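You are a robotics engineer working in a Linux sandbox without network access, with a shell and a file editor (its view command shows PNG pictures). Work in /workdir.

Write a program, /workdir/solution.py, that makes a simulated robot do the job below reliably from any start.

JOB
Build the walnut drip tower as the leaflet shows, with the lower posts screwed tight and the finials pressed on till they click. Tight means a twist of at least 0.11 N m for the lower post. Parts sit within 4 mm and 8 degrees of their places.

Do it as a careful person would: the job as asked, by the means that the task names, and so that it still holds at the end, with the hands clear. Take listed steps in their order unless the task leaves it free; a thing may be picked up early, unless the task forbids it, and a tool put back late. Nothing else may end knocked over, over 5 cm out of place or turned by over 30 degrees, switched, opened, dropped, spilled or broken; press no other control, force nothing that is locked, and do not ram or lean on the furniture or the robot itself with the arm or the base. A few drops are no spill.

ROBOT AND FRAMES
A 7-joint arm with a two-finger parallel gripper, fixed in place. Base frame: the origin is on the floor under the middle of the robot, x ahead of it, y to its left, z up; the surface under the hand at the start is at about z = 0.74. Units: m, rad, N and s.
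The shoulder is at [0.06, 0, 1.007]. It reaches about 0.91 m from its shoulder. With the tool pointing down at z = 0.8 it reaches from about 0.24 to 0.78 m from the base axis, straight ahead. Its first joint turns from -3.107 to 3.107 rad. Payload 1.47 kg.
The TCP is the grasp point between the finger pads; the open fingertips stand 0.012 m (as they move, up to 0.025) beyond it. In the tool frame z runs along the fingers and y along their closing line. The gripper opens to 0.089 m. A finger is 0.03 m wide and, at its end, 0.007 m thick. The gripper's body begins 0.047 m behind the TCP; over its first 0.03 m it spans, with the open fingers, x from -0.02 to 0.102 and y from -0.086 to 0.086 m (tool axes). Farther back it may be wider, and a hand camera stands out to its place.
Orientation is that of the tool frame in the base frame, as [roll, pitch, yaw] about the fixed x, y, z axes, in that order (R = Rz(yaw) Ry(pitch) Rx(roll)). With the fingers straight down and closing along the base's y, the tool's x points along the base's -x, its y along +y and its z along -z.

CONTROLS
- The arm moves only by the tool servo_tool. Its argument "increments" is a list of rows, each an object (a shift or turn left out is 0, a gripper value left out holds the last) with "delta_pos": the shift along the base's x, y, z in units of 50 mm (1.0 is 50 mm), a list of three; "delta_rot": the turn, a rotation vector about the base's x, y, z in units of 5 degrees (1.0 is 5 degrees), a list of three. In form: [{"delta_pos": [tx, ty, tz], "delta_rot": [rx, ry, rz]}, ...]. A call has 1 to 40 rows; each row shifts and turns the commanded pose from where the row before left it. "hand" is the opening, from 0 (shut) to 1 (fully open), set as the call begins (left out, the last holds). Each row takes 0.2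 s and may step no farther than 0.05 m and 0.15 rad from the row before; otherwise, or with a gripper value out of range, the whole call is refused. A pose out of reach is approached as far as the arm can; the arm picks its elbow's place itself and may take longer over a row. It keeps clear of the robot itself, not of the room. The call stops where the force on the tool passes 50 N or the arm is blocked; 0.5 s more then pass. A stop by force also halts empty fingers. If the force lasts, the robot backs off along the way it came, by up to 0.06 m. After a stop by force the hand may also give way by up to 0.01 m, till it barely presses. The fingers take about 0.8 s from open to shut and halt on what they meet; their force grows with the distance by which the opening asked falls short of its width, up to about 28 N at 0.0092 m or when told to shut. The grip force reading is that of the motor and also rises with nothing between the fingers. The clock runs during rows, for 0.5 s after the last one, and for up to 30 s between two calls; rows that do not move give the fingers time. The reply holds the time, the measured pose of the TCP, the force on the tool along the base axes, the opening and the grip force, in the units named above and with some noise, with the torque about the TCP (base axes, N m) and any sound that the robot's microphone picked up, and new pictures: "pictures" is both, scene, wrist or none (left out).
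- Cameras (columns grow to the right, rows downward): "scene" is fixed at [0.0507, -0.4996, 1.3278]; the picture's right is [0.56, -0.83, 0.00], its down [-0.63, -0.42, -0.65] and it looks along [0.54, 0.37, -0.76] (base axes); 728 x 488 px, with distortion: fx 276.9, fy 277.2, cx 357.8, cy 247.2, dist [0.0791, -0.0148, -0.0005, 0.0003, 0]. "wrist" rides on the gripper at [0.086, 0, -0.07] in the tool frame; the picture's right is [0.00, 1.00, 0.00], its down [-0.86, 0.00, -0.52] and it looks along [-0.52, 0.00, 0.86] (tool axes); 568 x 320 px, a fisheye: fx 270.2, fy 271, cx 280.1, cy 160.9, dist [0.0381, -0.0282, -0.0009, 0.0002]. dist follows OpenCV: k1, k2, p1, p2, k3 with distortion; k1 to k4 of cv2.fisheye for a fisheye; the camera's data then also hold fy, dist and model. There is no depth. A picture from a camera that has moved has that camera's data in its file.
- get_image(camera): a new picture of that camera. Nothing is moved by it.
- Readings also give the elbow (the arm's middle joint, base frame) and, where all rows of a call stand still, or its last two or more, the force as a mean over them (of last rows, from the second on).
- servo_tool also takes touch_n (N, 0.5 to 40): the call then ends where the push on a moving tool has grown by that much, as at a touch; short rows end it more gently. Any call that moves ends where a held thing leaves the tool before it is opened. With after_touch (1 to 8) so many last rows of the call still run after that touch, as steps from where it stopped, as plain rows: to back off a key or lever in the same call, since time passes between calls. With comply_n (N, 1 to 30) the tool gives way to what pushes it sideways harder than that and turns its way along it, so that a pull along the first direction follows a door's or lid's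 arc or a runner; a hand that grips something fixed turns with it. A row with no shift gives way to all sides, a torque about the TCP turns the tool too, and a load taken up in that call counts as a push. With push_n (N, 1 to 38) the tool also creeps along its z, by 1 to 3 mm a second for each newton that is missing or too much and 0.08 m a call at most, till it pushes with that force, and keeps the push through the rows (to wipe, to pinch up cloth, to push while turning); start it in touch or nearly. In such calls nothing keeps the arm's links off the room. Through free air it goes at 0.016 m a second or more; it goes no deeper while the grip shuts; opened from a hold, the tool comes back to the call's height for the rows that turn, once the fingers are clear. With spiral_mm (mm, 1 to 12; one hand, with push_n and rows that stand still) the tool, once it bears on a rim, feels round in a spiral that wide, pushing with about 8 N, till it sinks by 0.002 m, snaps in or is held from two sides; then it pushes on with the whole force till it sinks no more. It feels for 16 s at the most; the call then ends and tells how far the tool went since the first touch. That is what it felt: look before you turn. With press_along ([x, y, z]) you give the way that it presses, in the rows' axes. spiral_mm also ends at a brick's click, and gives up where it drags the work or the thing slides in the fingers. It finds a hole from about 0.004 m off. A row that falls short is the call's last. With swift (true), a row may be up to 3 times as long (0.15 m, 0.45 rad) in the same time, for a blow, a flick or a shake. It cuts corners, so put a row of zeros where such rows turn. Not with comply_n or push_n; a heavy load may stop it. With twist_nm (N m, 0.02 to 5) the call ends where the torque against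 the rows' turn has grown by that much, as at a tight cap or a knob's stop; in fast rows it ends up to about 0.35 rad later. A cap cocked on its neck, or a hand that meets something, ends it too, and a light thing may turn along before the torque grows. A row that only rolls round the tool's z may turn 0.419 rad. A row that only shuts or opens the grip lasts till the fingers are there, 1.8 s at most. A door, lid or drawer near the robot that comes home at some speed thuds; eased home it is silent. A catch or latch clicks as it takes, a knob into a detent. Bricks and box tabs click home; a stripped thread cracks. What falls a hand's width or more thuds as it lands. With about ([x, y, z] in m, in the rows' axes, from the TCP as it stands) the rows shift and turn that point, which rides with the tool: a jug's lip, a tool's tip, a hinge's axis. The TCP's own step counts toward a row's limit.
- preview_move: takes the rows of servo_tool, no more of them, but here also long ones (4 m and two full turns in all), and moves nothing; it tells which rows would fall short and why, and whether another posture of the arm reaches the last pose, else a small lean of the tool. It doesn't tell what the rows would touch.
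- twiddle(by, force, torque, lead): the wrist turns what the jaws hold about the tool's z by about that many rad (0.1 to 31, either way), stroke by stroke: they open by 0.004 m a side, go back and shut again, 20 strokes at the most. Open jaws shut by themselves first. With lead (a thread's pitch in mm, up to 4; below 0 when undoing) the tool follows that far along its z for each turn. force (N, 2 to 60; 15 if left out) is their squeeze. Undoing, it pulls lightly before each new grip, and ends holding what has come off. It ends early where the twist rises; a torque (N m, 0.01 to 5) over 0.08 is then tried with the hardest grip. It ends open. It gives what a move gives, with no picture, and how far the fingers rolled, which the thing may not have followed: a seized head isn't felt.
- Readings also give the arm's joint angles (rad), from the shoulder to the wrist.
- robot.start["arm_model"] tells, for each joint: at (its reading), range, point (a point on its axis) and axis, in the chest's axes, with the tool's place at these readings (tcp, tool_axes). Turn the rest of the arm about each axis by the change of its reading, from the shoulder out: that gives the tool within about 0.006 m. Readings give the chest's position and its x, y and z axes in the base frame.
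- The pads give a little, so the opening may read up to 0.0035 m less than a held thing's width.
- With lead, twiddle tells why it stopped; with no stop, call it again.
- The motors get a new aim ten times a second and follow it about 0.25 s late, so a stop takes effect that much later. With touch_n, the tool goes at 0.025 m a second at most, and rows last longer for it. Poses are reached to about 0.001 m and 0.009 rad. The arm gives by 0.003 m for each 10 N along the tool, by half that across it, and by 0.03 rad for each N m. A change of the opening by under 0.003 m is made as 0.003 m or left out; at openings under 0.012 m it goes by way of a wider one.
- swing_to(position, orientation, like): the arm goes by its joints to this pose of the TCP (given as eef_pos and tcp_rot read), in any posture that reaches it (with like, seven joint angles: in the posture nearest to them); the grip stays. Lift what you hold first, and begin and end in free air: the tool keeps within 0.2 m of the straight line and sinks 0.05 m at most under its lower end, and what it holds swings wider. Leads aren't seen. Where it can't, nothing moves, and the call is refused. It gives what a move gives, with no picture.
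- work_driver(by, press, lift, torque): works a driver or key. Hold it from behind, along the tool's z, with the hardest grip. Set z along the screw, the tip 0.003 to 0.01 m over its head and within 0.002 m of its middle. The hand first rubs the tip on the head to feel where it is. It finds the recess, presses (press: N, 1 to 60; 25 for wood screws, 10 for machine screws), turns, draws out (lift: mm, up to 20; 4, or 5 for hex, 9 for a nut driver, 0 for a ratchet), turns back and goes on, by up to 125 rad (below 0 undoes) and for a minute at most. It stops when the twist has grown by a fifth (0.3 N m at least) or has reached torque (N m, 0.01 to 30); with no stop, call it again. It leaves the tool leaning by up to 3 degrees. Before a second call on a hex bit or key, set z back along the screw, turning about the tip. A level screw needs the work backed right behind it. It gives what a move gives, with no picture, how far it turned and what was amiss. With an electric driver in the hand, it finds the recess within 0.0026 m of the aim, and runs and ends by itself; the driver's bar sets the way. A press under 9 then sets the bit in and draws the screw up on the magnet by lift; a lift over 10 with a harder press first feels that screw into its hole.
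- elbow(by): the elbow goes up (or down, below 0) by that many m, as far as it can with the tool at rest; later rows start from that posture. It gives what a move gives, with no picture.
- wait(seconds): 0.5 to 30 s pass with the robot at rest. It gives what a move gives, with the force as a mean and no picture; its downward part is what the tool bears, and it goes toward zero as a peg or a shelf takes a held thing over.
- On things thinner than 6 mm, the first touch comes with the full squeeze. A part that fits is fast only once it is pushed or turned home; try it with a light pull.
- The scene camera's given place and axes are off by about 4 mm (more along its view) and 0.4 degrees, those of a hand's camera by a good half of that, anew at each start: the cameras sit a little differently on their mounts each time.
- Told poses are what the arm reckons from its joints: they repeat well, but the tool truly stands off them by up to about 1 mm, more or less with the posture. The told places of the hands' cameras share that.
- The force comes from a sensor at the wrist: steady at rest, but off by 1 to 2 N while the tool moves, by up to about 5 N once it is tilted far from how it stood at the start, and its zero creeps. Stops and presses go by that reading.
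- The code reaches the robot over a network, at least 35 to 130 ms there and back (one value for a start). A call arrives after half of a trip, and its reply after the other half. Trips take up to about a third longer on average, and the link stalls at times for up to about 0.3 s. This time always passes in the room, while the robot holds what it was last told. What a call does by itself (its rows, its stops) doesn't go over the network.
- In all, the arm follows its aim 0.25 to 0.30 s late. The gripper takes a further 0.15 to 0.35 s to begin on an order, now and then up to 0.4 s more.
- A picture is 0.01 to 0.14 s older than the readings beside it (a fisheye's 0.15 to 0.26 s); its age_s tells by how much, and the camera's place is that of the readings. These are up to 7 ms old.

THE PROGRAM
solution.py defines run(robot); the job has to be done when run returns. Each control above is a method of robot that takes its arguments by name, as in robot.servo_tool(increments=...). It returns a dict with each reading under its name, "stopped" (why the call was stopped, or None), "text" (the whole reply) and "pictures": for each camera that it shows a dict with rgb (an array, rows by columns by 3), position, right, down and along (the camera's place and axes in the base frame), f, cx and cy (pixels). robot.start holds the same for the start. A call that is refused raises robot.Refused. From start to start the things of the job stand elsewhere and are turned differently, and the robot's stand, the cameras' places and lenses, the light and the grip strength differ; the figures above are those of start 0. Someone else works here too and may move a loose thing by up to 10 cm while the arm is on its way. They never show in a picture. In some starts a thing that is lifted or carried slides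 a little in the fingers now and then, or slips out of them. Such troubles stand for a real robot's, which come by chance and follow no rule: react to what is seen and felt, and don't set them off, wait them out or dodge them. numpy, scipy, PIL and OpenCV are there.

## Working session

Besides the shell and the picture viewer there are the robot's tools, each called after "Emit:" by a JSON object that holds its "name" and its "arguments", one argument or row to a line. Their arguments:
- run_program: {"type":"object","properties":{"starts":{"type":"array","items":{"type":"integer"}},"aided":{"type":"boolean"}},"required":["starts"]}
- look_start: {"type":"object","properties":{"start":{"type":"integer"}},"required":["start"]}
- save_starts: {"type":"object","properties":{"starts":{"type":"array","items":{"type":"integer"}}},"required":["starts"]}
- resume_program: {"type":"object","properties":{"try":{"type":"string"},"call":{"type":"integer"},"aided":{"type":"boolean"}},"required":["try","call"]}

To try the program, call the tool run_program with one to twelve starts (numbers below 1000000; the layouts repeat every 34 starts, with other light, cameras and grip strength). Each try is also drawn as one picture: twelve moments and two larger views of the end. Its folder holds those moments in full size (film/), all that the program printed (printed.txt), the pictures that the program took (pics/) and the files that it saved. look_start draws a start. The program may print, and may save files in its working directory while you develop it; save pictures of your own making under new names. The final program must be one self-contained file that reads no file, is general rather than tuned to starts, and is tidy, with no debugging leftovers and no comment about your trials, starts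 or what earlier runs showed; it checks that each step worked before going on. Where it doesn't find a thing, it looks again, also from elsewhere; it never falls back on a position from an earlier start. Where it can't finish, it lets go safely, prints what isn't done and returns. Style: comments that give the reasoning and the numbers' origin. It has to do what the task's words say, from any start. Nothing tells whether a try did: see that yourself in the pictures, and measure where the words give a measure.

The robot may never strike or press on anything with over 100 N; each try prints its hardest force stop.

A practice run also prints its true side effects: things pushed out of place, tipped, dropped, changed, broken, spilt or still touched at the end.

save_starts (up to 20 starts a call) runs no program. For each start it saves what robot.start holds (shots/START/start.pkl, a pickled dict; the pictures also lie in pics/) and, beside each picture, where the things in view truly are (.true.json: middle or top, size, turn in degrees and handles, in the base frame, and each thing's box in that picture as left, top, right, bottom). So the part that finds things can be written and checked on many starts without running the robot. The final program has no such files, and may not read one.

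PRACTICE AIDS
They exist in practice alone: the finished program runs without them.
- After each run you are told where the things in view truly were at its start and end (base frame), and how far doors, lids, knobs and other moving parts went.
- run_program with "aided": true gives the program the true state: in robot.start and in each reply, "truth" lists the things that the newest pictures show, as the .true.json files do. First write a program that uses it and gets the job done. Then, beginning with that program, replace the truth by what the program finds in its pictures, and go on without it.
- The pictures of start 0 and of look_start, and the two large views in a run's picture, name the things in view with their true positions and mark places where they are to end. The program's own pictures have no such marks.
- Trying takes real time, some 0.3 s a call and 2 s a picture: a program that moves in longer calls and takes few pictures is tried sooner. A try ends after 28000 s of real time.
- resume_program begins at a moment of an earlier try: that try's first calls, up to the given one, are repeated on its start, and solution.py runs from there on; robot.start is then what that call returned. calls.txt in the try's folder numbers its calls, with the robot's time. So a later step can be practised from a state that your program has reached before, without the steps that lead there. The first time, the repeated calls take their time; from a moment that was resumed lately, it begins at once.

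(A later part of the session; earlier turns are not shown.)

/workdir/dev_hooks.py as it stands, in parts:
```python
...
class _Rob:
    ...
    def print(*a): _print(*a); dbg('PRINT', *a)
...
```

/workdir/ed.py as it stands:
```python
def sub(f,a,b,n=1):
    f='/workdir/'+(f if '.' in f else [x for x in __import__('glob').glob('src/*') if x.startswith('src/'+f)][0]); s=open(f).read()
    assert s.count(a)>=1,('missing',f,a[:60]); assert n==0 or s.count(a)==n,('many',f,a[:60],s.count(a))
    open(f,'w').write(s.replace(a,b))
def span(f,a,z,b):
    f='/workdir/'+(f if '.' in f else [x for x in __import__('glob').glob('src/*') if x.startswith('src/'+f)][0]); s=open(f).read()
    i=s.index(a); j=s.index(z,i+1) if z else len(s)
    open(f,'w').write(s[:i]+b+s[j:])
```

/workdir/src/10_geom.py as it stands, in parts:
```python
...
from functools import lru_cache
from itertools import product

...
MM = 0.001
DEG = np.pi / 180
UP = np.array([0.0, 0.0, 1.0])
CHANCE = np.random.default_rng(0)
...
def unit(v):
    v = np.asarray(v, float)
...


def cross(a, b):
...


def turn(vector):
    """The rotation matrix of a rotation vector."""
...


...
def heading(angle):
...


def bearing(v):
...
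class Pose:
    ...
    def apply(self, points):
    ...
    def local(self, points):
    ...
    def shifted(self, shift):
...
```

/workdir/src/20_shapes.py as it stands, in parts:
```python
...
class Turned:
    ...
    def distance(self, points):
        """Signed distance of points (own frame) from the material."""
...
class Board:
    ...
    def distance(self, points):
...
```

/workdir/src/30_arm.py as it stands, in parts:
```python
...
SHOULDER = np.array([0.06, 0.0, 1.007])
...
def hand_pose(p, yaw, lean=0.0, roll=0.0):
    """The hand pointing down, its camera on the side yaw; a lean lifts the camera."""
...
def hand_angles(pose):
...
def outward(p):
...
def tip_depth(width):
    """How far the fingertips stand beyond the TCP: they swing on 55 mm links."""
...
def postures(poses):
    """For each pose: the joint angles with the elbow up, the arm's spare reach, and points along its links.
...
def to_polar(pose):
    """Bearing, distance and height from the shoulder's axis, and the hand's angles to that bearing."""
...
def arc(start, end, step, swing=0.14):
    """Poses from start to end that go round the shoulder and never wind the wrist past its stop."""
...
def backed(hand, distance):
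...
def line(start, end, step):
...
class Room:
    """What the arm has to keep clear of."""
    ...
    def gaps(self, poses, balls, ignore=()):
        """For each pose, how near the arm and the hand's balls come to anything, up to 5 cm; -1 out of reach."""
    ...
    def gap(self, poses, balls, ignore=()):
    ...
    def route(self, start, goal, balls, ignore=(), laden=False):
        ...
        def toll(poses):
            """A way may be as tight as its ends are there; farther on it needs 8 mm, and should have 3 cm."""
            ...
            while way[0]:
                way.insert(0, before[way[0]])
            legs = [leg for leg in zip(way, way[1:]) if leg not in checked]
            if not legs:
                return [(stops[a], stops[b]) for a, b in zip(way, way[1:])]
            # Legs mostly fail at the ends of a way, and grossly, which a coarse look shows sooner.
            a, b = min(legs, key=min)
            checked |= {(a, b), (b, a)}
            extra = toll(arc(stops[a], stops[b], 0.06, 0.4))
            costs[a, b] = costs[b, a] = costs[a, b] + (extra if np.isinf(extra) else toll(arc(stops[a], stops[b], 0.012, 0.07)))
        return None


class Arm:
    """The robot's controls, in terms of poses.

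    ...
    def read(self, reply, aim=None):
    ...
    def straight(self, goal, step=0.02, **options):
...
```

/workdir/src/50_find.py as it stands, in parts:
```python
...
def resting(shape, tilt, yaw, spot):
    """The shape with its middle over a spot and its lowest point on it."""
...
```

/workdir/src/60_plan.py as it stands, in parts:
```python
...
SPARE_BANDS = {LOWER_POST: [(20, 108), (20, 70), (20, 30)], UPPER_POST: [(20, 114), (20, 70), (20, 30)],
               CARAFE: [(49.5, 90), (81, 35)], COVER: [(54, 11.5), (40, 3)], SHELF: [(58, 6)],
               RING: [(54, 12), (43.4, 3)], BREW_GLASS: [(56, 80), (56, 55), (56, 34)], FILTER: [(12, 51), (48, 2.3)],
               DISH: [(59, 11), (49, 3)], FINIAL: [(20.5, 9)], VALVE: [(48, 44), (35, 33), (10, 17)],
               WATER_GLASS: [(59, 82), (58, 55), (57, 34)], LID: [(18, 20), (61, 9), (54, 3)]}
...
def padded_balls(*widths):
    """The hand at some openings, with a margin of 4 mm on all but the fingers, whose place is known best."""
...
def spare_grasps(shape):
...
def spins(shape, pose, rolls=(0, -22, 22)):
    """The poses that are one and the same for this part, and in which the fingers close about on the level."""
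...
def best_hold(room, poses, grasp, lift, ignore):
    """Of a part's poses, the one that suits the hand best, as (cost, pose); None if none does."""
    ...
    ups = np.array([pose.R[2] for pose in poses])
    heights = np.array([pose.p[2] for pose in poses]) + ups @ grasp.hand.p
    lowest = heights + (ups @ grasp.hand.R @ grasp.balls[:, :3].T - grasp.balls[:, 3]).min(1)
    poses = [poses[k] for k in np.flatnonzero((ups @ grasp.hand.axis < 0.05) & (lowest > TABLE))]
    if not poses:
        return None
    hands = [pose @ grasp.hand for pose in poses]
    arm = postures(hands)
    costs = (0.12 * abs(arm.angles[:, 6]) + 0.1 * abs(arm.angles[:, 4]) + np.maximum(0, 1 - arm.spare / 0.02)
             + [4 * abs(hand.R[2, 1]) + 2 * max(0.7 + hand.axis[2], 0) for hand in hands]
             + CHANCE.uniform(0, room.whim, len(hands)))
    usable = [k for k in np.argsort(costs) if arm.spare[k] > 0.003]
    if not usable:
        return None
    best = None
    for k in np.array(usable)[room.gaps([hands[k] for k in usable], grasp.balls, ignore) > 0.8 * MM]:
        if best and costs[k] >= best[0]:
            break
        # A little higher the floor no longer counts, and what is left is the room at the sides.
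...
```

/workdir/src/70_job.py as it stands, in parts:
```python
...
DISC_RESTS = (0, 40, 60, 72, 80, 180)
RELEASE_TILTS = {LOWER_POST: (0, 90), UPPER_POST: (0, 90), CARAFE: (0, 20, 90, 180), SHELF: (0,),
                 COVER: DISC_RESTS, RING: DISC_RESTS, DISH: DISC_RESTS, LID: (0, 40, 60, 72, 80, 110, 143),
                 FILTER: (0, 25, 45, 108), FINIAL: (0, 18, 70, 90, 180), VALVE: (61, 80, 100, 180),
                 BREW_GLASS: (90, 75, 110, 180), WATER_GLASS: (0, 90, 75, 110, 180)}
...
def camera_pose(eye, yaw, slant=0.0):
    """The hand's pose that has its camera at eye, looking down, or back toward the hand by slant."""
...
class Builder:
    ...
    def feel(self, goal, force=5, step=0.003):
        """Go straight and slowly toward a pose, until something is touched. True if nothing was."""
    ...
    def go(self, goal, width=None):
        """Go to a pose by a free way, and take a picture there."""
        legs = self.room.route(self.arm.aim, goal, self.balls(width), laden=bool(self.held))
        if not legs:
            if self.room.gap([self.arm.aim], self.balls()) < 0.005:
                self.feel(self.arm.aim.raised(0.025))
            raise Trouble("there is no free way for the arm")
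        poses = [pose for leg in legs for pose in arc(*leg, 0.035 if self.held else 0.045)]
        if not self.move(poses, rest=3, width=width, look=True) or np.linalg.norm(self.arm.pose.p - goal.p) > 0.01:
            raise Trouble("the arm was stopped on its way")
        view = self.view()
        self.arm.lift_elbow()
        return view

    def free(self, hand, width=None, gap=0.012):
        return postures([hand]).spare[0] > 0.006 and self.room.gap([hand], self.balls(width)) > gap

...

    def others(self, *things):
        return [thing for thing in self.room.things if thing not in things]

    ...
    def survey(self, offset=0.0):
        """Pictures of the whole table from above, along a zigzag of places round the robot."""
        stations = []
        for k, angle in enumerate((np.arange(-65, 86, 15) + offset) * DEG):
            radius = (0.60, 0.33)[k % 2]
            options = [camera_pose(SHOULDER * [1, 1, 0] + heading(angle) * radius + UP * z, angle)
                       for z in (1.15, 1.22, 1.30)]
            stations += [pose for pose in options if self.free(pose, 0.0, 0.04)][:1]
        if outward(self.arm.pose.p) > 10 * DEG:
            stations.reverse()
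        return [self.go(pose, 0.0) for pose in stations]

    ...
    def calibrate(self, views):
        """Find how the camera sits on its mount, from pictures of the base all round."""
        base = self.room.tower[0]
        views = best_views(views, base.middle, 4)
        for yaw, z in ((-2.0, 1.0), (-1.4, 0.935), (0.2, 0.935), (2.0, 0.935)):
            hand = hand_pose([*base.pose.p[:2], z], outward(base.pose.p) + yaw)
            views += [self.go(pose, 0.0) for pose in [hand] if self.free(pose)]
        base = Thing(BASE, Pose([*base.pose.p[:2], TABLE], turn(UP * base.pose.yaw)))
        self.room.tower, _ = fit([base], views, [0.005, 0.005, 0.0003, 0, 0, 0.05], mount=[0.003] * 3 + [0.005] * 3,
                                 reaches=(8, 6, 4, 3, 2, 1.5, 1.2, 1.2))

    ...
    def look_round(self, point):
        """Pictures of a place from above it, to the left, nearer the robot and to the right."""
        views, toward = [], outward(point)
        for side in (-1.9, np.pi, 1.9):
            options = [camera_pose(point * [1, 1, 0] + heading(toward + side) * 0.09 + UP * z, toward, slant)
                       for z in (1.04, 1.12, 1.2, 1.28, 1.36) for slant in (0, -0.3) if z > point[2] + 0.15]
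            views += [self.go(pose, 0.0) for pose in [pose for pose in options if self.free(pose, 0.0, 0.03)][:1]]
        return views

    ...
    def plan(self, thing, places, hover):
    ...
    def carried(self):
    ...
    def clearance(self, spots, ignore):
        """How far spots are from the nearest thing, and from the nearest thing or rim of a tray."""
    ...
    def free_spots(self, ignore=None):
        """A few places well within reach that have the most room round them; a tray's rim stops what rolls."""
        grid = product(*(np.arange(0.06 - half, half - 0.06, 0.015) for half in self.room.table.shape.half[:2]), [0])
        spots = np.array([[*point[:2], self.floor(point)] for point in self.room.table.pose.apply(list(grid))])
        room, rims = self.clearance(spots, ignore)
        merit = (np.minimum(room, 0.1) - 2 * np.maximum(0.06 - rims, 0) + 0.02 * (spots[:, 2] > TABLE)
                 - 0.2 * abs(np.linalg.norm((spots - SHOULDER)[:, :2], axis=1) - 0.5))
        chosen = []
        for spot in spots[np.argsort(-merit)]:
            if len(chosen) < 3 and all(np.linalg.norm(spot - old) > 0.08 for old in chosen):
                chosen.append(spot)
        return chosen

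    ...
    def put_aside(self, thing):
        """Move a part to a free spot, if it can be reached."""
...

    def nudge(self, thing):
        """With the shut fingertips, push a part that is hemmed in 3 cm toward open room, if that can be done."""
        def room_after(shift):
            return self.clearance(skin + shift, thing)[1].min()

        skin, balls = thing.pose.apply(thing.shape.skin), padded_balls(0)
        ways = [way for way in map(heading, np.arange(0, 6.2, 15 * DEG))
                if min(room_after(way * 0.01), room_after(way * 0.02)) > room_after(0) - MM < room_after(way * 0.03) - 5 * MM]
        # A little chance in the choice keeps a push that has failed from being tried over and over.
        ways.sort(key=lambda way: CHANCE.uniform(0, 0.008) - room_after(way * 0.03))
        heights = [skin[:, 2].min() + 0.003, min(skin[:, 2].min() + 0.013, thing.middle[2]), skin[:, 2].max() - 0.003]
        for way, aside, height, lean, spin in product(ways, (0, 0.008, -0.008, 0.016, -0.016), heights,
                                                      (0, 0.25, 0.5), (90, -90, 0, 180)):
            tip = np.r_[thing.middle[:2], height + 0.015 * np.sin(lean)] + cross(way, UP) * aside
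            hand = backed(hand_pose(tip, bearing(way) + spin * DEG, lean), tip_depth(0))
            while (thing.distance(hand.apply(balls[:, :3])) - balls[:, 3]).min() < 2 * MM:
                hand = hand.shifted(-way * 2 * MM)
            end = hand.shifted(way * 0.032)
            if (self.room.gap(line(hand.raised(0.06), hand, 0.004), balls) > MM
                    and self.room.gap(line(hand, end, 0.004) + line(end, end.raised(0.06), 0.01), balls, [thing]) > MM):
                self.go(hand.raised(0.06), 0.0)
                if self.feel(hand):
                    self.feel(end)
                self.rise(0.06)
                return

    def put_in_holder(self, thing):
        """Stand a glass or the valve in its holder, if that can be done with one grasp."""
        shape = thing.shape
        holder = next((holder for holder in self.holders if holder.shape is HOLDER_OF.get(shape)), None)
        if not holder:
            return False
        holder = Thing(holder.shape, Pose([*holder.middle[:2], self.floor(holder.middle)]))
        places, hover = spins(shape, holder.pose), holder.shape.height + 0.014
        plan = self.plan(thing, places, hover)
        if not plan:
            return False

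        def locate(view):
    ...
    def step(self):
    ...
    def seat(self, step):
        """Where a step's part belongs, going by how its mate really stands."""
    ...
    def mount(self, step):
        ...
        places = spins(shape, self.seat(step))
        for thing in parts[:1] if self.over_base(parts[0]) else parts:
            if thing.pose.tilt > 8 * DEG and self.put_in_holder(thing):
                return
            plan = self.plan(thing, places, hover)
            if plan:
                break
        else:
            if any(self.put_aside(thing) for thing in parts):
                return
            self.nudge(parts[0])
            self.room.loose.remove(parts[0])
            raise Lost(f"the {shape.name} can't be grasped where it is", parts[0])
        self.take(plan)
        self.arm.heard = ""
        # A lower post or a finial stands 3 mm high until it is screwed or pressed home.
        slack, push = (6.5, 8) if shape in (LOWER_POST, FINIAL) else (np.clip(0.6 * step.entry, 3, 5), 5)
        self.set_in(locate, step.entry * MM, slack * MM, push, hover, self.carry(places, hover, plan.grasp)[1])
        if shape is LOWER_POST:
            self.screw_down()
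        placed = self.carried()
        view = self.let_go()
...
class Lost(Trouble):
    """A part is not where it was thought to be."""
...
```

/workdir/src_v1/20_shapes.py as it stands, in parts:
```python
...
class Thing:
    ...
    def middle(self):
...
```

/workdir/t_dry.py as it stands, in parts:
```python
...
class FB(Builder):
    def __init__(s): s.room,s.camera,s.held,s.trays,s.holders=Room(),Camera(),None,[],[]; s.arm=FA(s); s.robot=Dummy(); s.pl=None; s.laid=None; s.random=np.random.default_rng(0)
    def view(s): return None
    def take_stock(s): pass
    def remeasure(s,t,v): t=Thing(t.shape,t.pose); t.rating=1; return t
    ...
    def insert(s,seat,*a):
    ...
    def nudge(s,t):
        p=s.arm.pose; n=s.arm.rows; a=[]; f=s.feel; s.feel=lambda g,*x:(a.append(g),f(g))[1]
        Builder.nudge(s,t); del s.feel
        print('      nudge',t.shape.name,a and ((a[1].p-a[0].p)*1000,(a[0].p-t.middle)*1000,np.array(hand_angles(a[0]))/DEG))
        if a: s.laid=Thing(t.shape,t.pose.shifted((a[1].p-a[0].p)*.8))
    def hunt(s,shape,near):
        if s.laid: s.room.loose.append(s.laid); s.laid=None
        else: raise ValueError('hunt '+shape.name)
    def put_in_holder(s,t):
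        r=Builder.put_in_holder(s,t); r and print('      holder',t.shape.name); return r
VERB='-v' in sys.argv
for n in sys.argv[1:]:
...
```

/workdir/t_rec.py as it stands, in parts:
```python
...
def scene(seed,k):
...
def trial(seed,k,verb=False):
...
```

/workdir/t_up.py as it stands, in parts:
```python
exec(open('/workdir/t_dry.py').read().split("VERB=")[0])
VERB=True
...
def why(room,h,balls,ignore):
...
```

```bash
cd /workdir; export OMP_NUM_THREADS=1; cat > /tmp/q.py <<'EOF'
import sys; a=sys.argv[1:]; sys.argv=['x','x']
exec(open('/workdir/t_rec.py').read())
n,b,t,onb=scene(int(a[0]),int(a[1])); step=b.step
places=spins(t.shape,b.seat(step)); print(to_polar(places[0]))
from collections import Counter
C=Counter()
for g in spare_grasps(t.shape):
    lean=round(hand_angles(g.hand)[1]/DEG)
    if abs(lean) not in (60,75,90) or g.opening<g.width+.01: continue
    pin=(g.hand.local(UP*SPARE_BANDS[t.shape][0][1]*MM)*1000).round()
    pl=best_hold(b.room,places,g,step.hover*MM,[t])
    hs=[p@g.hand for p in places]; ar=postures(hs); ok=[h for h,s in zip(hs,ar.spare) if s>.003]
    w=max(ok,key=lambda h:b.room.gap([h],g.balls,[t])) if ok else None
    print(lean,pin,bool(pl),len(ok),w and why(b.room,w,g.balls,[t]))
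EOF
python3 /tmp/q.py 5 14 | head -60
```

```text
[-0.28  0.45  1.03 -2.75 -3.14  0.  ]
-90 [-0.  0. 11.] False 28 shelf -7.0 ball [ 10. -16.  -0.   6.]
-75 [-0.  0. 11.] False 30 shelf -5.0 ball [ 15. -10.   9.   0.]
-60 [ 0.  0. 11.] False 35 shelf -5.0 ball [ 15. -10.  13.   0.]
60 [-0.  0. 11.] False 35 shelf -5.0 ball [-15. -10.  13.   0.]
75 [ 0.  0. 11.] False 30 shelf -5.0 ball [-15. -10.   9.   0.]
90 [ 0.  0. 11.] False 28 shelf -7.0 ball [-10.  16.  -0.   6.]
-90 [-0.  0. 17.] False 28 shelf -7.0 ball [ 10. -16.  -0.   6.]
-75 [-0.  0. 17.] False 30 shelf -4.6 ball [ 15. -16.  17.   0.]
-60 [-0.  0. 17.] False 34 shelf -4.7 ball [ 11. -10.  25.   0.]
60 [ 0.  0. 17.] False 34 shelf -4.7 ball [-11. -10.  25.   0.]
75 [ 0.  0. 17.] False 30 shelf -4.6 ball [-15. -16.  17.   0.]
90 [ 0.  0. 17.] False 28 shelf -7.0 ball [-10. -16.  -0.   6.]
-90 [ 6.  0. 18.] False 28 shelf -1.0 ball [ 10. -16.  -0.   6.]
-90 [-6.  0. 18.] False 28 shelf -9.0 ball [ 10. -16.  -0.   6.]
-75 [ 6.  0. 18.] False 30 shelf -1.5 ball [ 15. -10.  25.   0.]
-75 [-6.  0. 18.] False 30 shelf -7.8 ball [ 10. -16.  -0.   6.]
-60 [ 6.  0. 18.] False 34 shelf -2.3 ball [ 15. -10.  25.   0.]
-60 [-6.  0. 18.] False 34 shelf -4.7 ball [ 15. -10.   9.   0.]
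60 [ 6.  0. 18.] False 34 shelf -4.7 ball [-15. -10.   9.   0.]
60 [-6.  0. 18.] False 34 shelf -2.3 ball [-15. -10.  25.   0.]
75 [ 6.  0. 18.] False 30 shelf -7.8 ball [-10. -16.  -0.   6.]
75 [-6.  0. 18.] False 30 shelf -1.5 ball [-15. -10.  25.   0.]
90 [ 6.  0. 18.] False 28 shelf -9.0 ball [-10. -16.  -0.   6.]
90 [-6.  0. 18.] False 28 shelf -1.0 ball [-10. -16.  -0.   6.]
-90 [ 0.  0. 21.] False 28 shelf -7.0 ball [ 10. -16.  -0.   6.]
-75 [ 0.  0. 21.] False 30 shelf -4.6 ball [ 15. -16.  21.   0.]
-60 [ 0.  0. 21.] False 34 shelf -4.2 ball [ 15. -16.  25.   0.]
60 [-0.  0. 21.] False 34 shelf -4.2 ball [-15. -16.  25.   0.]
75 [-0.  0. 21.] False 30 shelf -4.6 ball [-15. -16.  21.   0.]
90 [-0.  0. 21.] False 28 shelf -7.0 ball [-10.  16.  -0.   6.]
-90 [10.  0. 20.] True 28 shelf 3.0 ball [ 10. -16.  -0.   6.]
-90 [-10.   0.  20.] False 28 shelf -7.0 ball [  0. -16.  -0.   6.]
-75 [10.  0. 20.] True 30 shelf 2.9 ball [ 15. -10.  25.   0.]
-75 [-10.   0.  20.] False 30 shelf -5.7 ball [ 10. -16.  -0.   6.]
-60 [10.  0. 20.] True 34 shelf 2.2 ball [ 15. -10.  25.   0.]
-60 [-10.   0.  20.] False 34 shelf -4.8 ball [  4. -16.  25.   0.]
60 [10.  0. 20.] False 34 shelf -4.8 ball [ -4. -16.  25.   0.]
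60 [-10.   0.  20.] True 34 shelf 2.2 ball [-15. -10.  25.   0.]
75 [10.  0. 20.] False 30 shelf -5.7 ball [-10.  16.  -0.   6.]
75 [-10.   0.  20.] True 30 shelf 2.9 ball [-15. -10.  25.   0.]
90 [10.  0. 20.] False 28 shelf -7.0 ball [  0. -16.  -0.   6.]
90 [-10.   0.  20.] True 28 shelf 3.0 ball [-10.  16.  -0.   6.]
-90 [12.  0. 22.] True 26 shelf 5.0 ball [ 10. -16.  -0.   6.]
-90 [-12.   0.  22.] False 28 shelf -7.7 ball [  0. -16.  -0.   6.]
-75 [12.  0. 22.] True 30 shelf 5.3 ball [ 15. -10.  25.   0.]
-75 [-12.   0.  22.] False 30 shelf -3.5 ball [ 10. -16.  -0.   6.]
-60 [12.  0. 22.] True 34 shelf 4.9 ball [ 15. -10.  25.   0.]
-60 [-12.   0.  22.] False 34 shelf -4.1 ball [  4. -16.  25.   0.]
60 [12.  0. 22.] False 34 shelf -4.1 ball [ -4. -16.  25.   0.]
60 [-12.   0.  22.] True 34 shelf 4.9 ball [-15. -10.  25.   0.]
75 [12.  0. 22.] False 30 shelf -3.5 ball [-10.  16.  -0.   6.]
75 [-12.   0.  22.] True 30 shelf 5.3 ball [-15. -10.  25.   0.]
90 [12.  0. 22.] False 28 shelf -7.7 ball [ 0. 16. -0.  6.]
90 [-12.   0.  22.] True 26 shelf 5.0 ball [-10.  16.  -0.   6.]
```

```bash
cd /workdir; export OMP_NUM_THREADS=1; cat > /tmp/q.py <<'EOF'
import sys; a=sys.argv[1:]; sys.argv=['x','x']
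exec(open('/workdir/t_rec.py').read())
n,b,t,onb=scene(int(a[0]),int(a[1])); step=b.step
if len(a)>2:
    b.room.loose.remove(t); s=b.free_spots()[0]; t=resting(t.shape,float(a[2])*DEG,1.,s); b.room.loose.append(t)
places=spins(t.shape,b.seat(step)); print(to_polar(places[0]))
R=Room.route
def route(s,x,y,*k,**kw):
    t0=time.time(); o=R(s,x,y,*k,**kw); print(to_polar(x),to_polar(y),postures([x,y]).angles,o and len(o),round(time.time()-t0,1)); return o
Room.route=route
print(b.plan(t,places,step.hover*MM) is not None)
EOF
python3 /tmp/q.py 5 14 90| head -60
```

```text
[-0.28  0.45  1.03 -2.75 -3.14  0.  ]
[0.   0.36 1.12 0.   0.2  0.  ] [ 0.47  0.43  0.81 -2.62 -0.    0.  ] [[ 0.   -0.55 -0.    2.17  0.    1.33  0.  ]
 [ 0.47  0.14  0.    2.39 -0.    0.62  2.62]] 1 0.0
[ 0.47  0.43  0.81 -2.62 -0.    0.  ] [-0.24  0.46  1.07  1.14 -1.57  0.  ] [[ 0.47  0.13  0.    2.39 -0.    0.62  2.62]
 [ 0.22  0.67  0.    1.36 -1.07  2.34 -0.9 ]] 3 0.8
[0.   0.36 1.12 0.   0.2  0.  ] [ 0.48  0.43  0.81 -2.62  0.13  0.  ] [[ 0.   -0.55 -0.    2.17  0.    1.33  0.  ]
 [ 0.51  0.22  0.    2.25 -0.09  0.79  2.71]] 1 0.0
[ 0.48  0.43  0.81 -2.62  0.13  0.  ] [-0.31  0.46  1.07 -1.01 -1.44  0.  ] [[ 0.5   0.2   0.    2.27 -0.09  0.79  2.71]
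 [-0.72  0.74  0.    1.16  0.96  2.4   0.9 ]] 3 1.0
True
```

```bash
cd /workdir; export OMP_NUM_THREADS=1; cat > /tmp/q.py <<'EOF'
import sys; a=sys.argv[1:]; sys.argv=['x','x']
exec(open('/workdir/t_rec.py').read())
import builtins
R=Room.route
def route(s,x,y,*k,**kw):
    t0=time.time(); o=R(s,x,y,*k,**kw)
    if not o or time.time()-t0>2: builtins.print('      route',to_polar(x),to_polar(y),postures([x,y]).angles.tolist() if 0 else postures([x,y]).angles[:,4:].ravel(),kw,o and len(o),round(time.time()-t0,1),s.gaps([x,y],k[0],*k[1:]))
    return o
Room.route=route
trial(int(a[0]),int(a[1]),True)
EOF
timeout 45 python3 -u /tmp/q.py 5 14 > /tmp/r1.txt & timeout 45 python3 -u /tmp/q.py 0 6 > /tmp/r2.txt; wait; head -n 22 /tmp/r1.txt /tmp/r2.txt | cut -c1-220
```

```text
==> /tmp/r1.txt <==
      set down
Step 14: the finial was laid down to be taken anew.
      set down
Step 14: the finial was laid down to be taken anew.
      set down
Step 14: the finial was laid down to be taken anew.
      set down
Step 14: the finial was laid down to be taken anew.
      set down
      OUT OF REACH move feel -1.0
Step 14: the finial was laid down to be taken anew.
      set down
Step 14: the finial was laid down to be taken anew.

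==> /tmp/r2.txt <==
   6 seat ring pick [11. 68.  0.] cost 3.03 4.09 r 0.574 spare [120.] gap 4.2 pinch [-16.6   0.   22.4]
      set down
      route [-1.18  0.57  0.81  1.36  1.18  0.  ] [ 1.01  0.45  0.8   0.04 -0.71  0.  ] [ 1.19  1.37 -2.45 -0.02  1.59 -0.02] {'laden': True} None 4.1 [0.02 0.03]
Step 6: there is no free way for the arm.
      set down
      route [-1.18  0.57  0.81  1.36  1.18  0.  ] [ 1.01  0.45  0.8   0.04 -0.71  0.  ] [ 1.19  1.37 -2.45 -0.02  1.59 -0.02] {'laden': True} None 3.9 [0.02 0.03]
Step 6: there is no free way for the arm.
      set down
      route [-1.18  0.57  0.81  1.36  1.18  0.  ] [ 1.01  0.45  0.8   0.04 -0.71  0.  ] [ 1.19  1.37 -2.45 -0.02  1.59 -0.02] {'laden': True} None 4.0 [0.02 0.03]
Step 6: there is no free way for the arm.
      set down
      route [-1.18  0.57  0.81  1.36  1.18  0.  ] [ 1.01  0.45  0.8   0.04 -0.71  0.  ] [ 1.19  1.37 -2.45 -0.02  1.59 -0.02] {'laden': True} None 4.0 [0.02 0.03]
Step 6: there is no free way for the arm.
      set down
      route [-1.18  0.57  0.81  1.36  1.18  0.  ] [ 1.01  0.45  0.8   0.04 -0.71  0.  ] [ 1.19  1.37 -2.45 -0.02  1.59 -0.02] {'laden': True} None 4.0 [0.02 0.03]
Step 6: there is no free way for the arm.
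      set down
      route [-1.18  0.57  0.81  1.36  1.18  0.  ] [ 1.01  0.45  0.8   0.04 -0.71  0.  ] [ 1.19  1.37 -2.45 -0.02  1.59 -0.02] {'laden': True} None 3.7 [0.02 0.03]
Step 6: there is no free way for the arm.
      set down
      route [-1.18  0.57  0.81  1.36  1.18  0.  ] [ 0.94  0.51  0.8   0.63 -0.71  0.  ] [ 1.19  1.37 -2.45 -0.3   1.62 -0.39] {'laden': True} None 3.9 [0.02 0.03]
Step 6: there is no free way for the arm.
```

```bash
cd /workdir; cat > /tmp/e.py <<'EOF'
import sys; sys.path.insert(0,'/workdir')
from ed import *
span('30','''            extra = toll(arc(stops[a], stops[b], 0.06, 0.4))''','''        return None''','''            extra = toll(arc(stops[a], stops[b], 0.06, 0.4))
            if np.isfinite(extra):
                extra = toll(arc(stops[a], stops[b], 0.012, 0.07))
            costs[a, b] = costs[b, a] = costs[a, b] + extra
            # Where one leg is blocked, others from the same stops mostly are, so other stops get their turn.
            costs[[a, b]] += 0.01 * np.isinf(extra)
''')
sub('70','''        legs = self.room.route(self.arm.aim, goal, self.balls(width), laden=bool(self.held))
''','''        way = self.arm.aim, goal, self.balls(width)
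        legs = self.held and self.room.route(*way, laden=True) or self.room.route(*way)
''')
sub('70','FINIAL: (0, 18, 70, 90, 180)','FINIAL: (0, 18, 90, 110, 135, 180)')
sub('70','CARAFE: (0, 20, 90, 180)','CARAFE: (0, 20, 90, 120, 180)')
sub('60','FINIAL: [(20.5, 9)]','FINIAL: [(20.5, 9), (20.5, 13)]')
sub('70','''                 - 0.2 * abs(np.linalg.norm((spots - SHOULDER)[:, :2], axis=1) - 0.5))''','''                 - 0.2 * abs(np.linalg.norm((spots - SHOULDER)[:, :2], axis=1) - 0.5)
                 - 0.04 * np.linalg.norm(spots - (ignore or self.carried()).middle, axis=1))''')
span('70','    def nudge(self','    def put_in_holder','''    def nudge(self, thing):
        """With the shut fingertips, push a part that is hemmed in 3 cm toward open room. True if that can be done."""
        def room_after(shift):
            return self.clearance(skin + shift, thing)[1].min()

        skin, balls = thing.pose.apply(thing.shape.skin), padded_balls(0)
        ways = [way for way in map(heading, np.arange(0, 6.2, 15 * DEG))
                if min(room_after(way * k * 0.01) for k in (1, 2, 3)) > min(room_after(0), 0.005) - 2 * MM]
        # A little chance in the choice keeps a push that has failed from being tried over and over.
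        ways.sort(key=lambda way: CHANCE.uniform(0, 0.01) - room_after(way * 0.03) - room_after(way * 0.07) / 2)
        heights = [skin[:, 2].min() + 0.003, min(skin[:, 2].min() + 0.013, thing.middle[2]), skin[:, 2].max() - 0.003]
        for way, aside, height, lean, spin in product(ways, (0, 0.008, -0.008, 0.016, -0.016), heights,
                                                      (0, 0.3, 0.6, 0.85), (90, -90, 0, 180)):
            tip = np.r_[thing.middle[:2], height + 0.015 * np.sin(lean)] + cross(way, UP) * aside
            hand = backed(hand_pose(tip, bearing(way) + spin * DEG, lean), tip_depth(0))
            while (thing.distance(hand.apply(balls[:, :3])) - balls[:, 3]).min() < 2 * MM:
                hand = hand.shifted(-way * 2 * MM)
            end = hand.shifted(way * 0.032)
            if (self.room.gap([hand], balls) > MM and self.room.gap(line(backed(hand, 0.06), hand, 0.004), balls) > MM
                    and self.room.gap(line(hand, end, 0.004) + line(end, backed(end, 0.06), 0.01), balls, [thing]) > MM):
                self.go(backed(hand, 0.06), 0.0)
                if self.feel(hand):
                    self.feel(end)
                self.arm.straight(backed(self.arm.aim, 0.06), 0.015)
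                return True
        return False

    def loosen(self, thing):
        """Give a part that can't be grasped more room, by pushing it or by taking a neighbour away."""
        if not self.nudge(thing):
            skin = thing.pose.apply(thing.shape.skin)
            gaps = {other: other.distance(skin).min() for other in self.room.loose if other is not thing}
            if any(self.put_aside(other) for other in sorted(gaps, key=gaps.get) if gaps[other] < 0.05):
                return
        self.room.loose.remove(thing)
        raise Lost(f"the {thing.shape.name} can't be grasped where it is", thing)

''')
sub('70','''            if any(self.put_aside(thing) for thing in parts):
                return
            self.nudge(parts[0])
            self.room.loose.remove(parts[0])
            raise Lost(f"the {shape.name} can't be grasped where it is", parts[0])
''','''            if not any(self.put_aside(thing) for thing in parts):
                self.loosen(parts[0])
            return
''')
sub('t_dry.py','Builder.nudge(s,t); del s.feel','o=Builder.nudge(s,t); del s.feel')
sub('t_dry.py','(a[1].p-a[0].p)*.8))\n','(a[1].p-a[0].p)*.8))\n        return o\n')
EOF
python3 /tmp/e.py; export OMP_NUM_THREADS=1; (timeout 570 python3 t_rec.py 0 8 6,8,16,3 > /tmp/r1.txt 2>&1 &  timeout 570 python3 t_rec.py 0 8 14,15,9,7 > /tmp/r2.txt 2>&1; wait); cat /tmp/r1.txt /tmp/r2.txt | cut -c1-230
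```

```text
===== 6 seat ring 8 / 8 68 s
===== 8 stone filter 8 / 8 105 s
16 drip valve seed 0 L3 tilt 180 r 0.53 rel 53  near base 6: ok 38s ['set down', 'holder drip valve']
16 drip valve seed 3 L32 tilt 180 r 0.50 rel 28  near tray 3: ok 86s ['set down', 'there is no free way f', 'there is no free way f', 'there is no free way f', 'there is no free way f', 'there is no free way f']
===== 16 drip valve 8 / 8 191 s
3 carafe seed 1 L9 tilt 180 r 0.49 rel 95  near upper post 1: ok 52s ['nudge carafe []', 'set down', 'set down', 'set down']
===== 3 carafe 8 / 8 169 s
14 finial seed 0 L13 tilt 90 r 0.88 rel -172  near bench 61: gave up 48s ['nudge finial (array([-', 'nudge finial (array([-', 'nudge finial (array([ ', 'nudge finial (array([-', 'nudge finial (array([-', 'nudge finial (array([-']
14 finial seed 1 L26 tilt 90 r 0.65 rel 122  near base 2: gave up 83s ['nudge finial (array([3', 'nudge finial (array([3', 'nudge finial (array([3', 'nudge finial (array([3', 'nudge finial (array([ ', 'nudge finial (array([3']
14 finial seed 3 L13 tilt 90 r 0.84 rel -2  near tray 56: gave up 41s ['nudge finial (array([-', 'nudge finial (array([-', 'nudge finial (array([-', 'nudge finial (array([-', 'nudge finial (array([-', 'nudge finial (array([-']
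14 finial seed 7 L13 tilt 90 r 0.85 rel 55  near bench 50: ok 22s ['nudge finial (array([-', 'nudge finial (array([-', 'nudge finial (array([-', 'set down']
===== 14 finial 5 / 8 249 s
15 seat ring seed 6 L18 tilt 180 r 0.55 rel -150 ONBASE near lower post 0: stuck 38s ['nudge seat ring []']
===== 15 seat ring 7 / 8 90 s
9 shower dish seed 3 L8 tilt 0 r 0.46 rel 17 ONBASE near lower post 0: stuck 43s ['nudge shower dish (arr', 'nudge shower dish []']
9 shower dish seed 6 L15 tilt 0 r 0.56 rel -42 ONBASE near base 3: ok 38s ['set down', 'OUT OF REACH move feel']
===== 9 shower dish 7 / 8 152 s
```

```bash
cd /workdir; export OMP_NUM_THREADS=1; sed -i 's/acts.append(. ..join(map(str,a)).strip()\[:45\]) or (verb and P(\*a))/acts.append(" ".join(map(str,a)).strip()[:45]) or (verb and P(*a))/' t_rec.py; timeout 60 python3 -u /tmp/q.py 3 16 > /tmp/r1.txt & timeout 50 python3 -u /tmp/q.py 1 14 > /tmp/r2.txt; wait; head -n 14 /tmp/r1.txt /tmp/r2.txt | cut -c1-220
```

```text
==> /tmp/r1.txt <==
   16 drip valve pick [43. 60.  0.] cost 2.01 2.91 r 0.5 spare [132.] gap 1.8 pinch [-2.3 -0.  14.9]
      set down
      route [-0.95  0.5   0.83  1.69  1.05  0.  ] [ 0.79  0.5   0.8   0.26 -0.7   0.  ] [ 0.87  1.49 -2.49 -0.13  1.73 -0.17] {'laden': True} None 4.2 [0.03 0.02]
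Step 16: the drip valve was laid down to be taken anew.
   16 drip valve pick [-131.  -27.  -19.] cost 1.75 4.2 r 0.462 spare [302.] gap 2.3 pinch [-16.6   0.   37.5]
      route [ 0.8   0.53  0.83  0.25 -0.7   0.  ] [ 0.87  0.44  0.85  3.13 -0.47 -0.33] [-0.13  1.91 -0.18  1.29  0.3   2.04] {} None 3.0 [0.02 0.04]
Step 16: there is no free way for the arm.
   16 drip valve pick [-131.  -27.  -19.] cost 1.75 4.2 r 0.462 spare [302.] gap 2.3 pinch [-16.6   0.   37.5]
      route [ 0.8   0.53  0.83  0.25 -0.7   0.  ] [ 0.87  0.44  0.85  3.13 -0.47 -0.33] [-0.13  1.91 -0.18  1.29  0.3   2.04] {} None 3.0 [0.02 0.04]
Step 16: there is no free way for the arm.
   16 drip valve pick [-131.  -27.  -19.] cost 1.75 4.2 r 0.462 spare [302.] gap 2.3 pinch [-16.6   0.   37.5]
      route [ 0.8   0.53  0.83  0.25 -0.7   0.  ] [ 0.87  0.44  0.85  3.13 -0.47 -0.33] [-0.13  1.91 -0.18  1.29  0.3   2.04] {} None 3.0 [0.02 0.04]
Step 16: there is no free way for the arm.
   16 drip valve pick [-131.  -27.  -19.] cost 1.75 4.2 r 0.462 spare [302.] gap 2.3 pinch [-16.6   0.   37.5]

==> /tmp/r2.txt <==
      nudge finial (array([30.91,  8.28,  0.  ]), array([  6.79, -25.33,  34.28]), array([105. ,  48.7,  -0. ]))
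Step 14: the finial can't be grasped where it is.
      nudge finial (array([32.,  0.,  0.]), array([ -4.  , -34.23,  20.28]), array([90. , 48.7,  0. ]))
Step 14: the finial can't be grasped where it is.
      nudge finial (array([32.,  0.,  0.]), array([ -4.  , -34.23,  20.28]), array([90. , 48.7,  0. ]))
Step 14: the finial can't be grasped where it is.
      nudge finial (array([30.91,  8.28,  0.  ]), array([-18.6 , -15.57,  20.28]), array([105. ,  48.7,  -0. ]))
Step 14: the finial can't be grasped where it is.
      nudge finial (array([-32.,   0.,   0.]), array([ 22.  , -18.23,  20.28]), array([90. , 48.7,  0. ]))
Step 14: the finial can't be grasped where it is.
      nudge finial (array([32.,  0.,  0.]), array([ -4.  , -34.23,  20.28]), array([90. , 48.7,  0. ]))
Step 14: the finial can't be grasped where it is.
```

```bash
cd /workdir; cat > /tmp/e.py <<'EOF'
import sys; sys.path.insert(0,'/workdir')
from ed import *
sub('10','from itertools import product','from itertools import islice, product')
sub('70','''        ways.sort(key=lambda way: CHANCE.uniform(0, 0.01) - room_after(way * 0.03) - room_after(way * 0.07) / 2)
''','''        away = (thing.middle - SHOULDER) * [1, 1, 0]
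        ways.sort(key=lambda way: CHANCE.uniform(0, 0.01) - room_after(way * 0.03) - room_after(way * 0.12) / 2
                  + way @ unit(away) * max(np.linalg.norm(away) - 0.68, 0))
''')
sub('70','''            if (self.room.gap([hand], balls) > MM and self.room.gap(line(backed''','''            if (self.room.gap([hand], balls) > MM > self.room.gap([hand.shifted(way * 0.006)], balls)
                    and self.room.gap(line(backed''')
span('70','    def free(self, hand','    def others(self','''    def visit(self, options, width=None, gap=0.012):
        """A picture from the first of some poses that the arm can get to with room to spare: a list of one or none."""
        balls = self.balls(width)
        free = (pose for pose in options if postures([pose]).spare[0] > 0.006 and self.room.gap([pose], balls) > gap)
        for pose in islice(free, 4):
            if self.room.route(self.arm.aim, pose, balls):
                return [self.go(pose, width)]
        return []

    def side_view(self, hand, width=None):
        """A picture from beside a pose of the hand, to go with one from that pose."""
        options = [backed(hand, back).shifted(hand.R[:, 1] * side) for side in (0.07, -0.07) for back in (0.02, 0.06)]
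        return self.visit(sorted(options, key=lambda pose: np.linalg.norm(pose.p - self.arm.pose.p)), width, 0.018)

''')
span('70','''        stations = []
        for k, angle''','    def take_stock','''        stations = list(zip((np.arange(-65, 86, 15) + offset) * DEG, (0.60, 0.33) * 6))
        views = []
        for angle, radius in stations[::-1] if outward(self.arm.pose.p) > 10 * DEG else stations:
            views += self.visit([camera_pose(SHOULDER * [1, 1, 0] + heading(angle) * radius + UP * z, angle)
                                 for z in (1.15, 1.22, 1.30)], 0.0, 0.04)
        return views

''')
sub('70','''            hand = hand_pose([*base.pose.p[:2], z], outward(base.pose.p) + yaw)
            views += [self.go(pose, 0.0) for pose in [hand] if self.free(pose)]
''','''            views += self.visit([hand_pose([*base.pose.p[:2], z], outward(base.pose.p) + yaw)], 0.0)
''')
sub('70','''            views += [self.go(pose, 0.0) for pose in [pose for pose in options if self.free(pose, 0.0, 0.03)][:1]]
''','''            views += self.visit(options, 0.0, 0.03)
''')
sub('60','''+ np.maximum(0, 1 - arm.spare / 0.02)
''','''+ np.maximum(0, 1 - arm.spare / 0.02)
             + 3 * np.maximum(0, 0.5 - arm.angles[:, 5])
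''')
EOF
python3 /tmp/e.py; export OMP_NUM_THREADS=1; cat > /tmp/dry2.py <<'EOF'
import sys
src=open('/workdir/t_dry.py').read().split("VERB=")
exec(src[0])
R=Room.route; HS=[]
def route(s,x,y,*k,**kw):
    t0=time.time(); o=R(s,x,y,*k,**kw)
    if kw.get('laden'):
        if o:
            P=[p for l in o for p in arc(*l,.035)]; z=np.array([p.p[2] for p in P])-min(x.p[2],y.p[2])
            print('      ',len(s.tower),'legs',len(o),'rows',len(P),'z',' '.join(str(round(v*100)) for v in z),round(time.time()-t0,1),'s') if '-v' in sys.argv else None
        else: print('   laden route failed',len(s.tower))
    return o
Room.route=route
exec("VERB="+src[1].replace("'-v' in sys.argv","False"))
EOF
python3 /tmp/dry2.py 3 -v | cut -c1-200 & python3 /tmp/dry2.py 11 18 > /tmp/r1.txt; wait; cut -c1-200 /tmp/r1.txt
```

```text
== start 3 base r 0.518
       1 legs 3 rows 20 z 3 7 10 10 10 10 10 9 9 8 7 6 6 5 4 3 2 2 1 0 0.8 s
       2 legs 3 rows 14 z 3 7 10 10 10 10 9 8 6 5 4 3 1 0 1.1 s
       3 legs 4 rows 18 z 2 4 6 6 6 6 6 6 6 6 6 6 6 6 6 4 2 0 1.0 s
       4 legs 3 rows 18 z 1 2 4 5 6 7 7 8 8 9 9 10 10 11 11 12 11 9 1.0 s
       5 legs 4 rows 29 z 0 1 1 1 1 2 2 2 2 3 3 3 3 4 4 4 4 5 5 8 11 14 15 16 16 17 18 16 14 1.1 s
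       6 legs 3 rows 15 z 2 3 5 7 8 10 11 13 14 15 16 17 19 16 13 0.9 s
       7 legs 2 rows 8 z 3 5 8 11 13 16 15 13 0.4 s
       8 legs 3 rows 15 z 2 3 5 7 9 10 12 14 16 18 20 22 22 21 20 0.6 s
       9 legs 3 rows 19 z 1 2 3 4 5 7 8 9 10 11 12 14 16 18 21 23 22 21 20 0.6 s
       10 legs 3 rows 15 z 1 2 4 5 6 7 9 10 12 13 14 16 17 16 15 1.1 s
       11 legs 2 rows 11 z 2 5 7 10 12 15 17 17 16 15 15 0.9 s
       12 legs 2 rows 24 z 1 3 4 6 7 8 10 11 13 14 15 17 18 20 21 22 24 25 27 27 26 26 26 26 1.9 s
   13 finial pick [60. 32. -1.] cost 2.14 4.02 r 0.796 spare [6.] gap 3.6 pinch [-9.2 -0.  19.2]
       13 legs 3 rows 15 z 2 3 6 8 11 13 15 18 20 22 25 27 27 27 28 0.7 s
   14 finial pick [-15.  24.   0.] cost 1.82 2.54 r 0.793 spare [24.] gap 4.4 pinch [-9.1  0.  19.3]
       14 legs 2 rows 20 z 2 4 6 7 9 11 13 15 17 19 21 22 24 26 28 28 28 28 28 28 0.4 s
       15 legs 3 rows 16 z 2 4 6 8 10 12 15 18 21 24 27 27 27 26 26 26 3.3 s
       16 legs 3 rows 17 z 2 5 7 9 11 14 16 18 20 23 25 25 26 26 27 27 25 1.0 s
       17 legs 2 rows 18 z 2 4 6 8 10 12 14 16 18 20 22 24 27 29 31 30 29 28 0.5 s
       18 legs 2 rows 16 z 3 6 10 13 16 19 23 26 29 32 36 36 35 35 35 35 1.0 s
   done 86 s rows 1291
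== start 11 base r 0.543
   13 finial pick [15. 24.  0.] cost 1.43 1.86 r 0.795 spare [24.] gap 2.2 pinch [-5.1 -0.  19.3]
   14 finial pick [127.  -0.   1.] cost 0.86 1.81 r 0.709 spare [14.] gap 1.4 pinch [-9.  -0.  19.3]
   16 drip valve pick [68. 61. -0.] cost 2.01 2.93 r 0.683 spare [24.] gap 9.9 pinch [-2.3  0.  14.9]
      set down
Step 16: the drip valve was laid down to be taken anew.
   16 drip valve pick [60. 64.  0.] cost 1.8 2.97 r 0.537 spare [221.] gap 1.8 pinch [-3.  0. 40.]
      holder drip valve
   done 85 s rows 1436
== start 18 base r 0.511
      holder brew glass
   13 finial pick [15. 39.  0.] cost 3.42 4.69 r 0.838 spare [15.] gap 1.8 pinch [-2.  -0.  25.1]
   14 finial pick [-30.  25.   0.] cost 1.96 2.16 r 0.784 spare [24.] gap 1.2 pinch [-1.3  0.  22. ]
   done 103 s rows 1356
```

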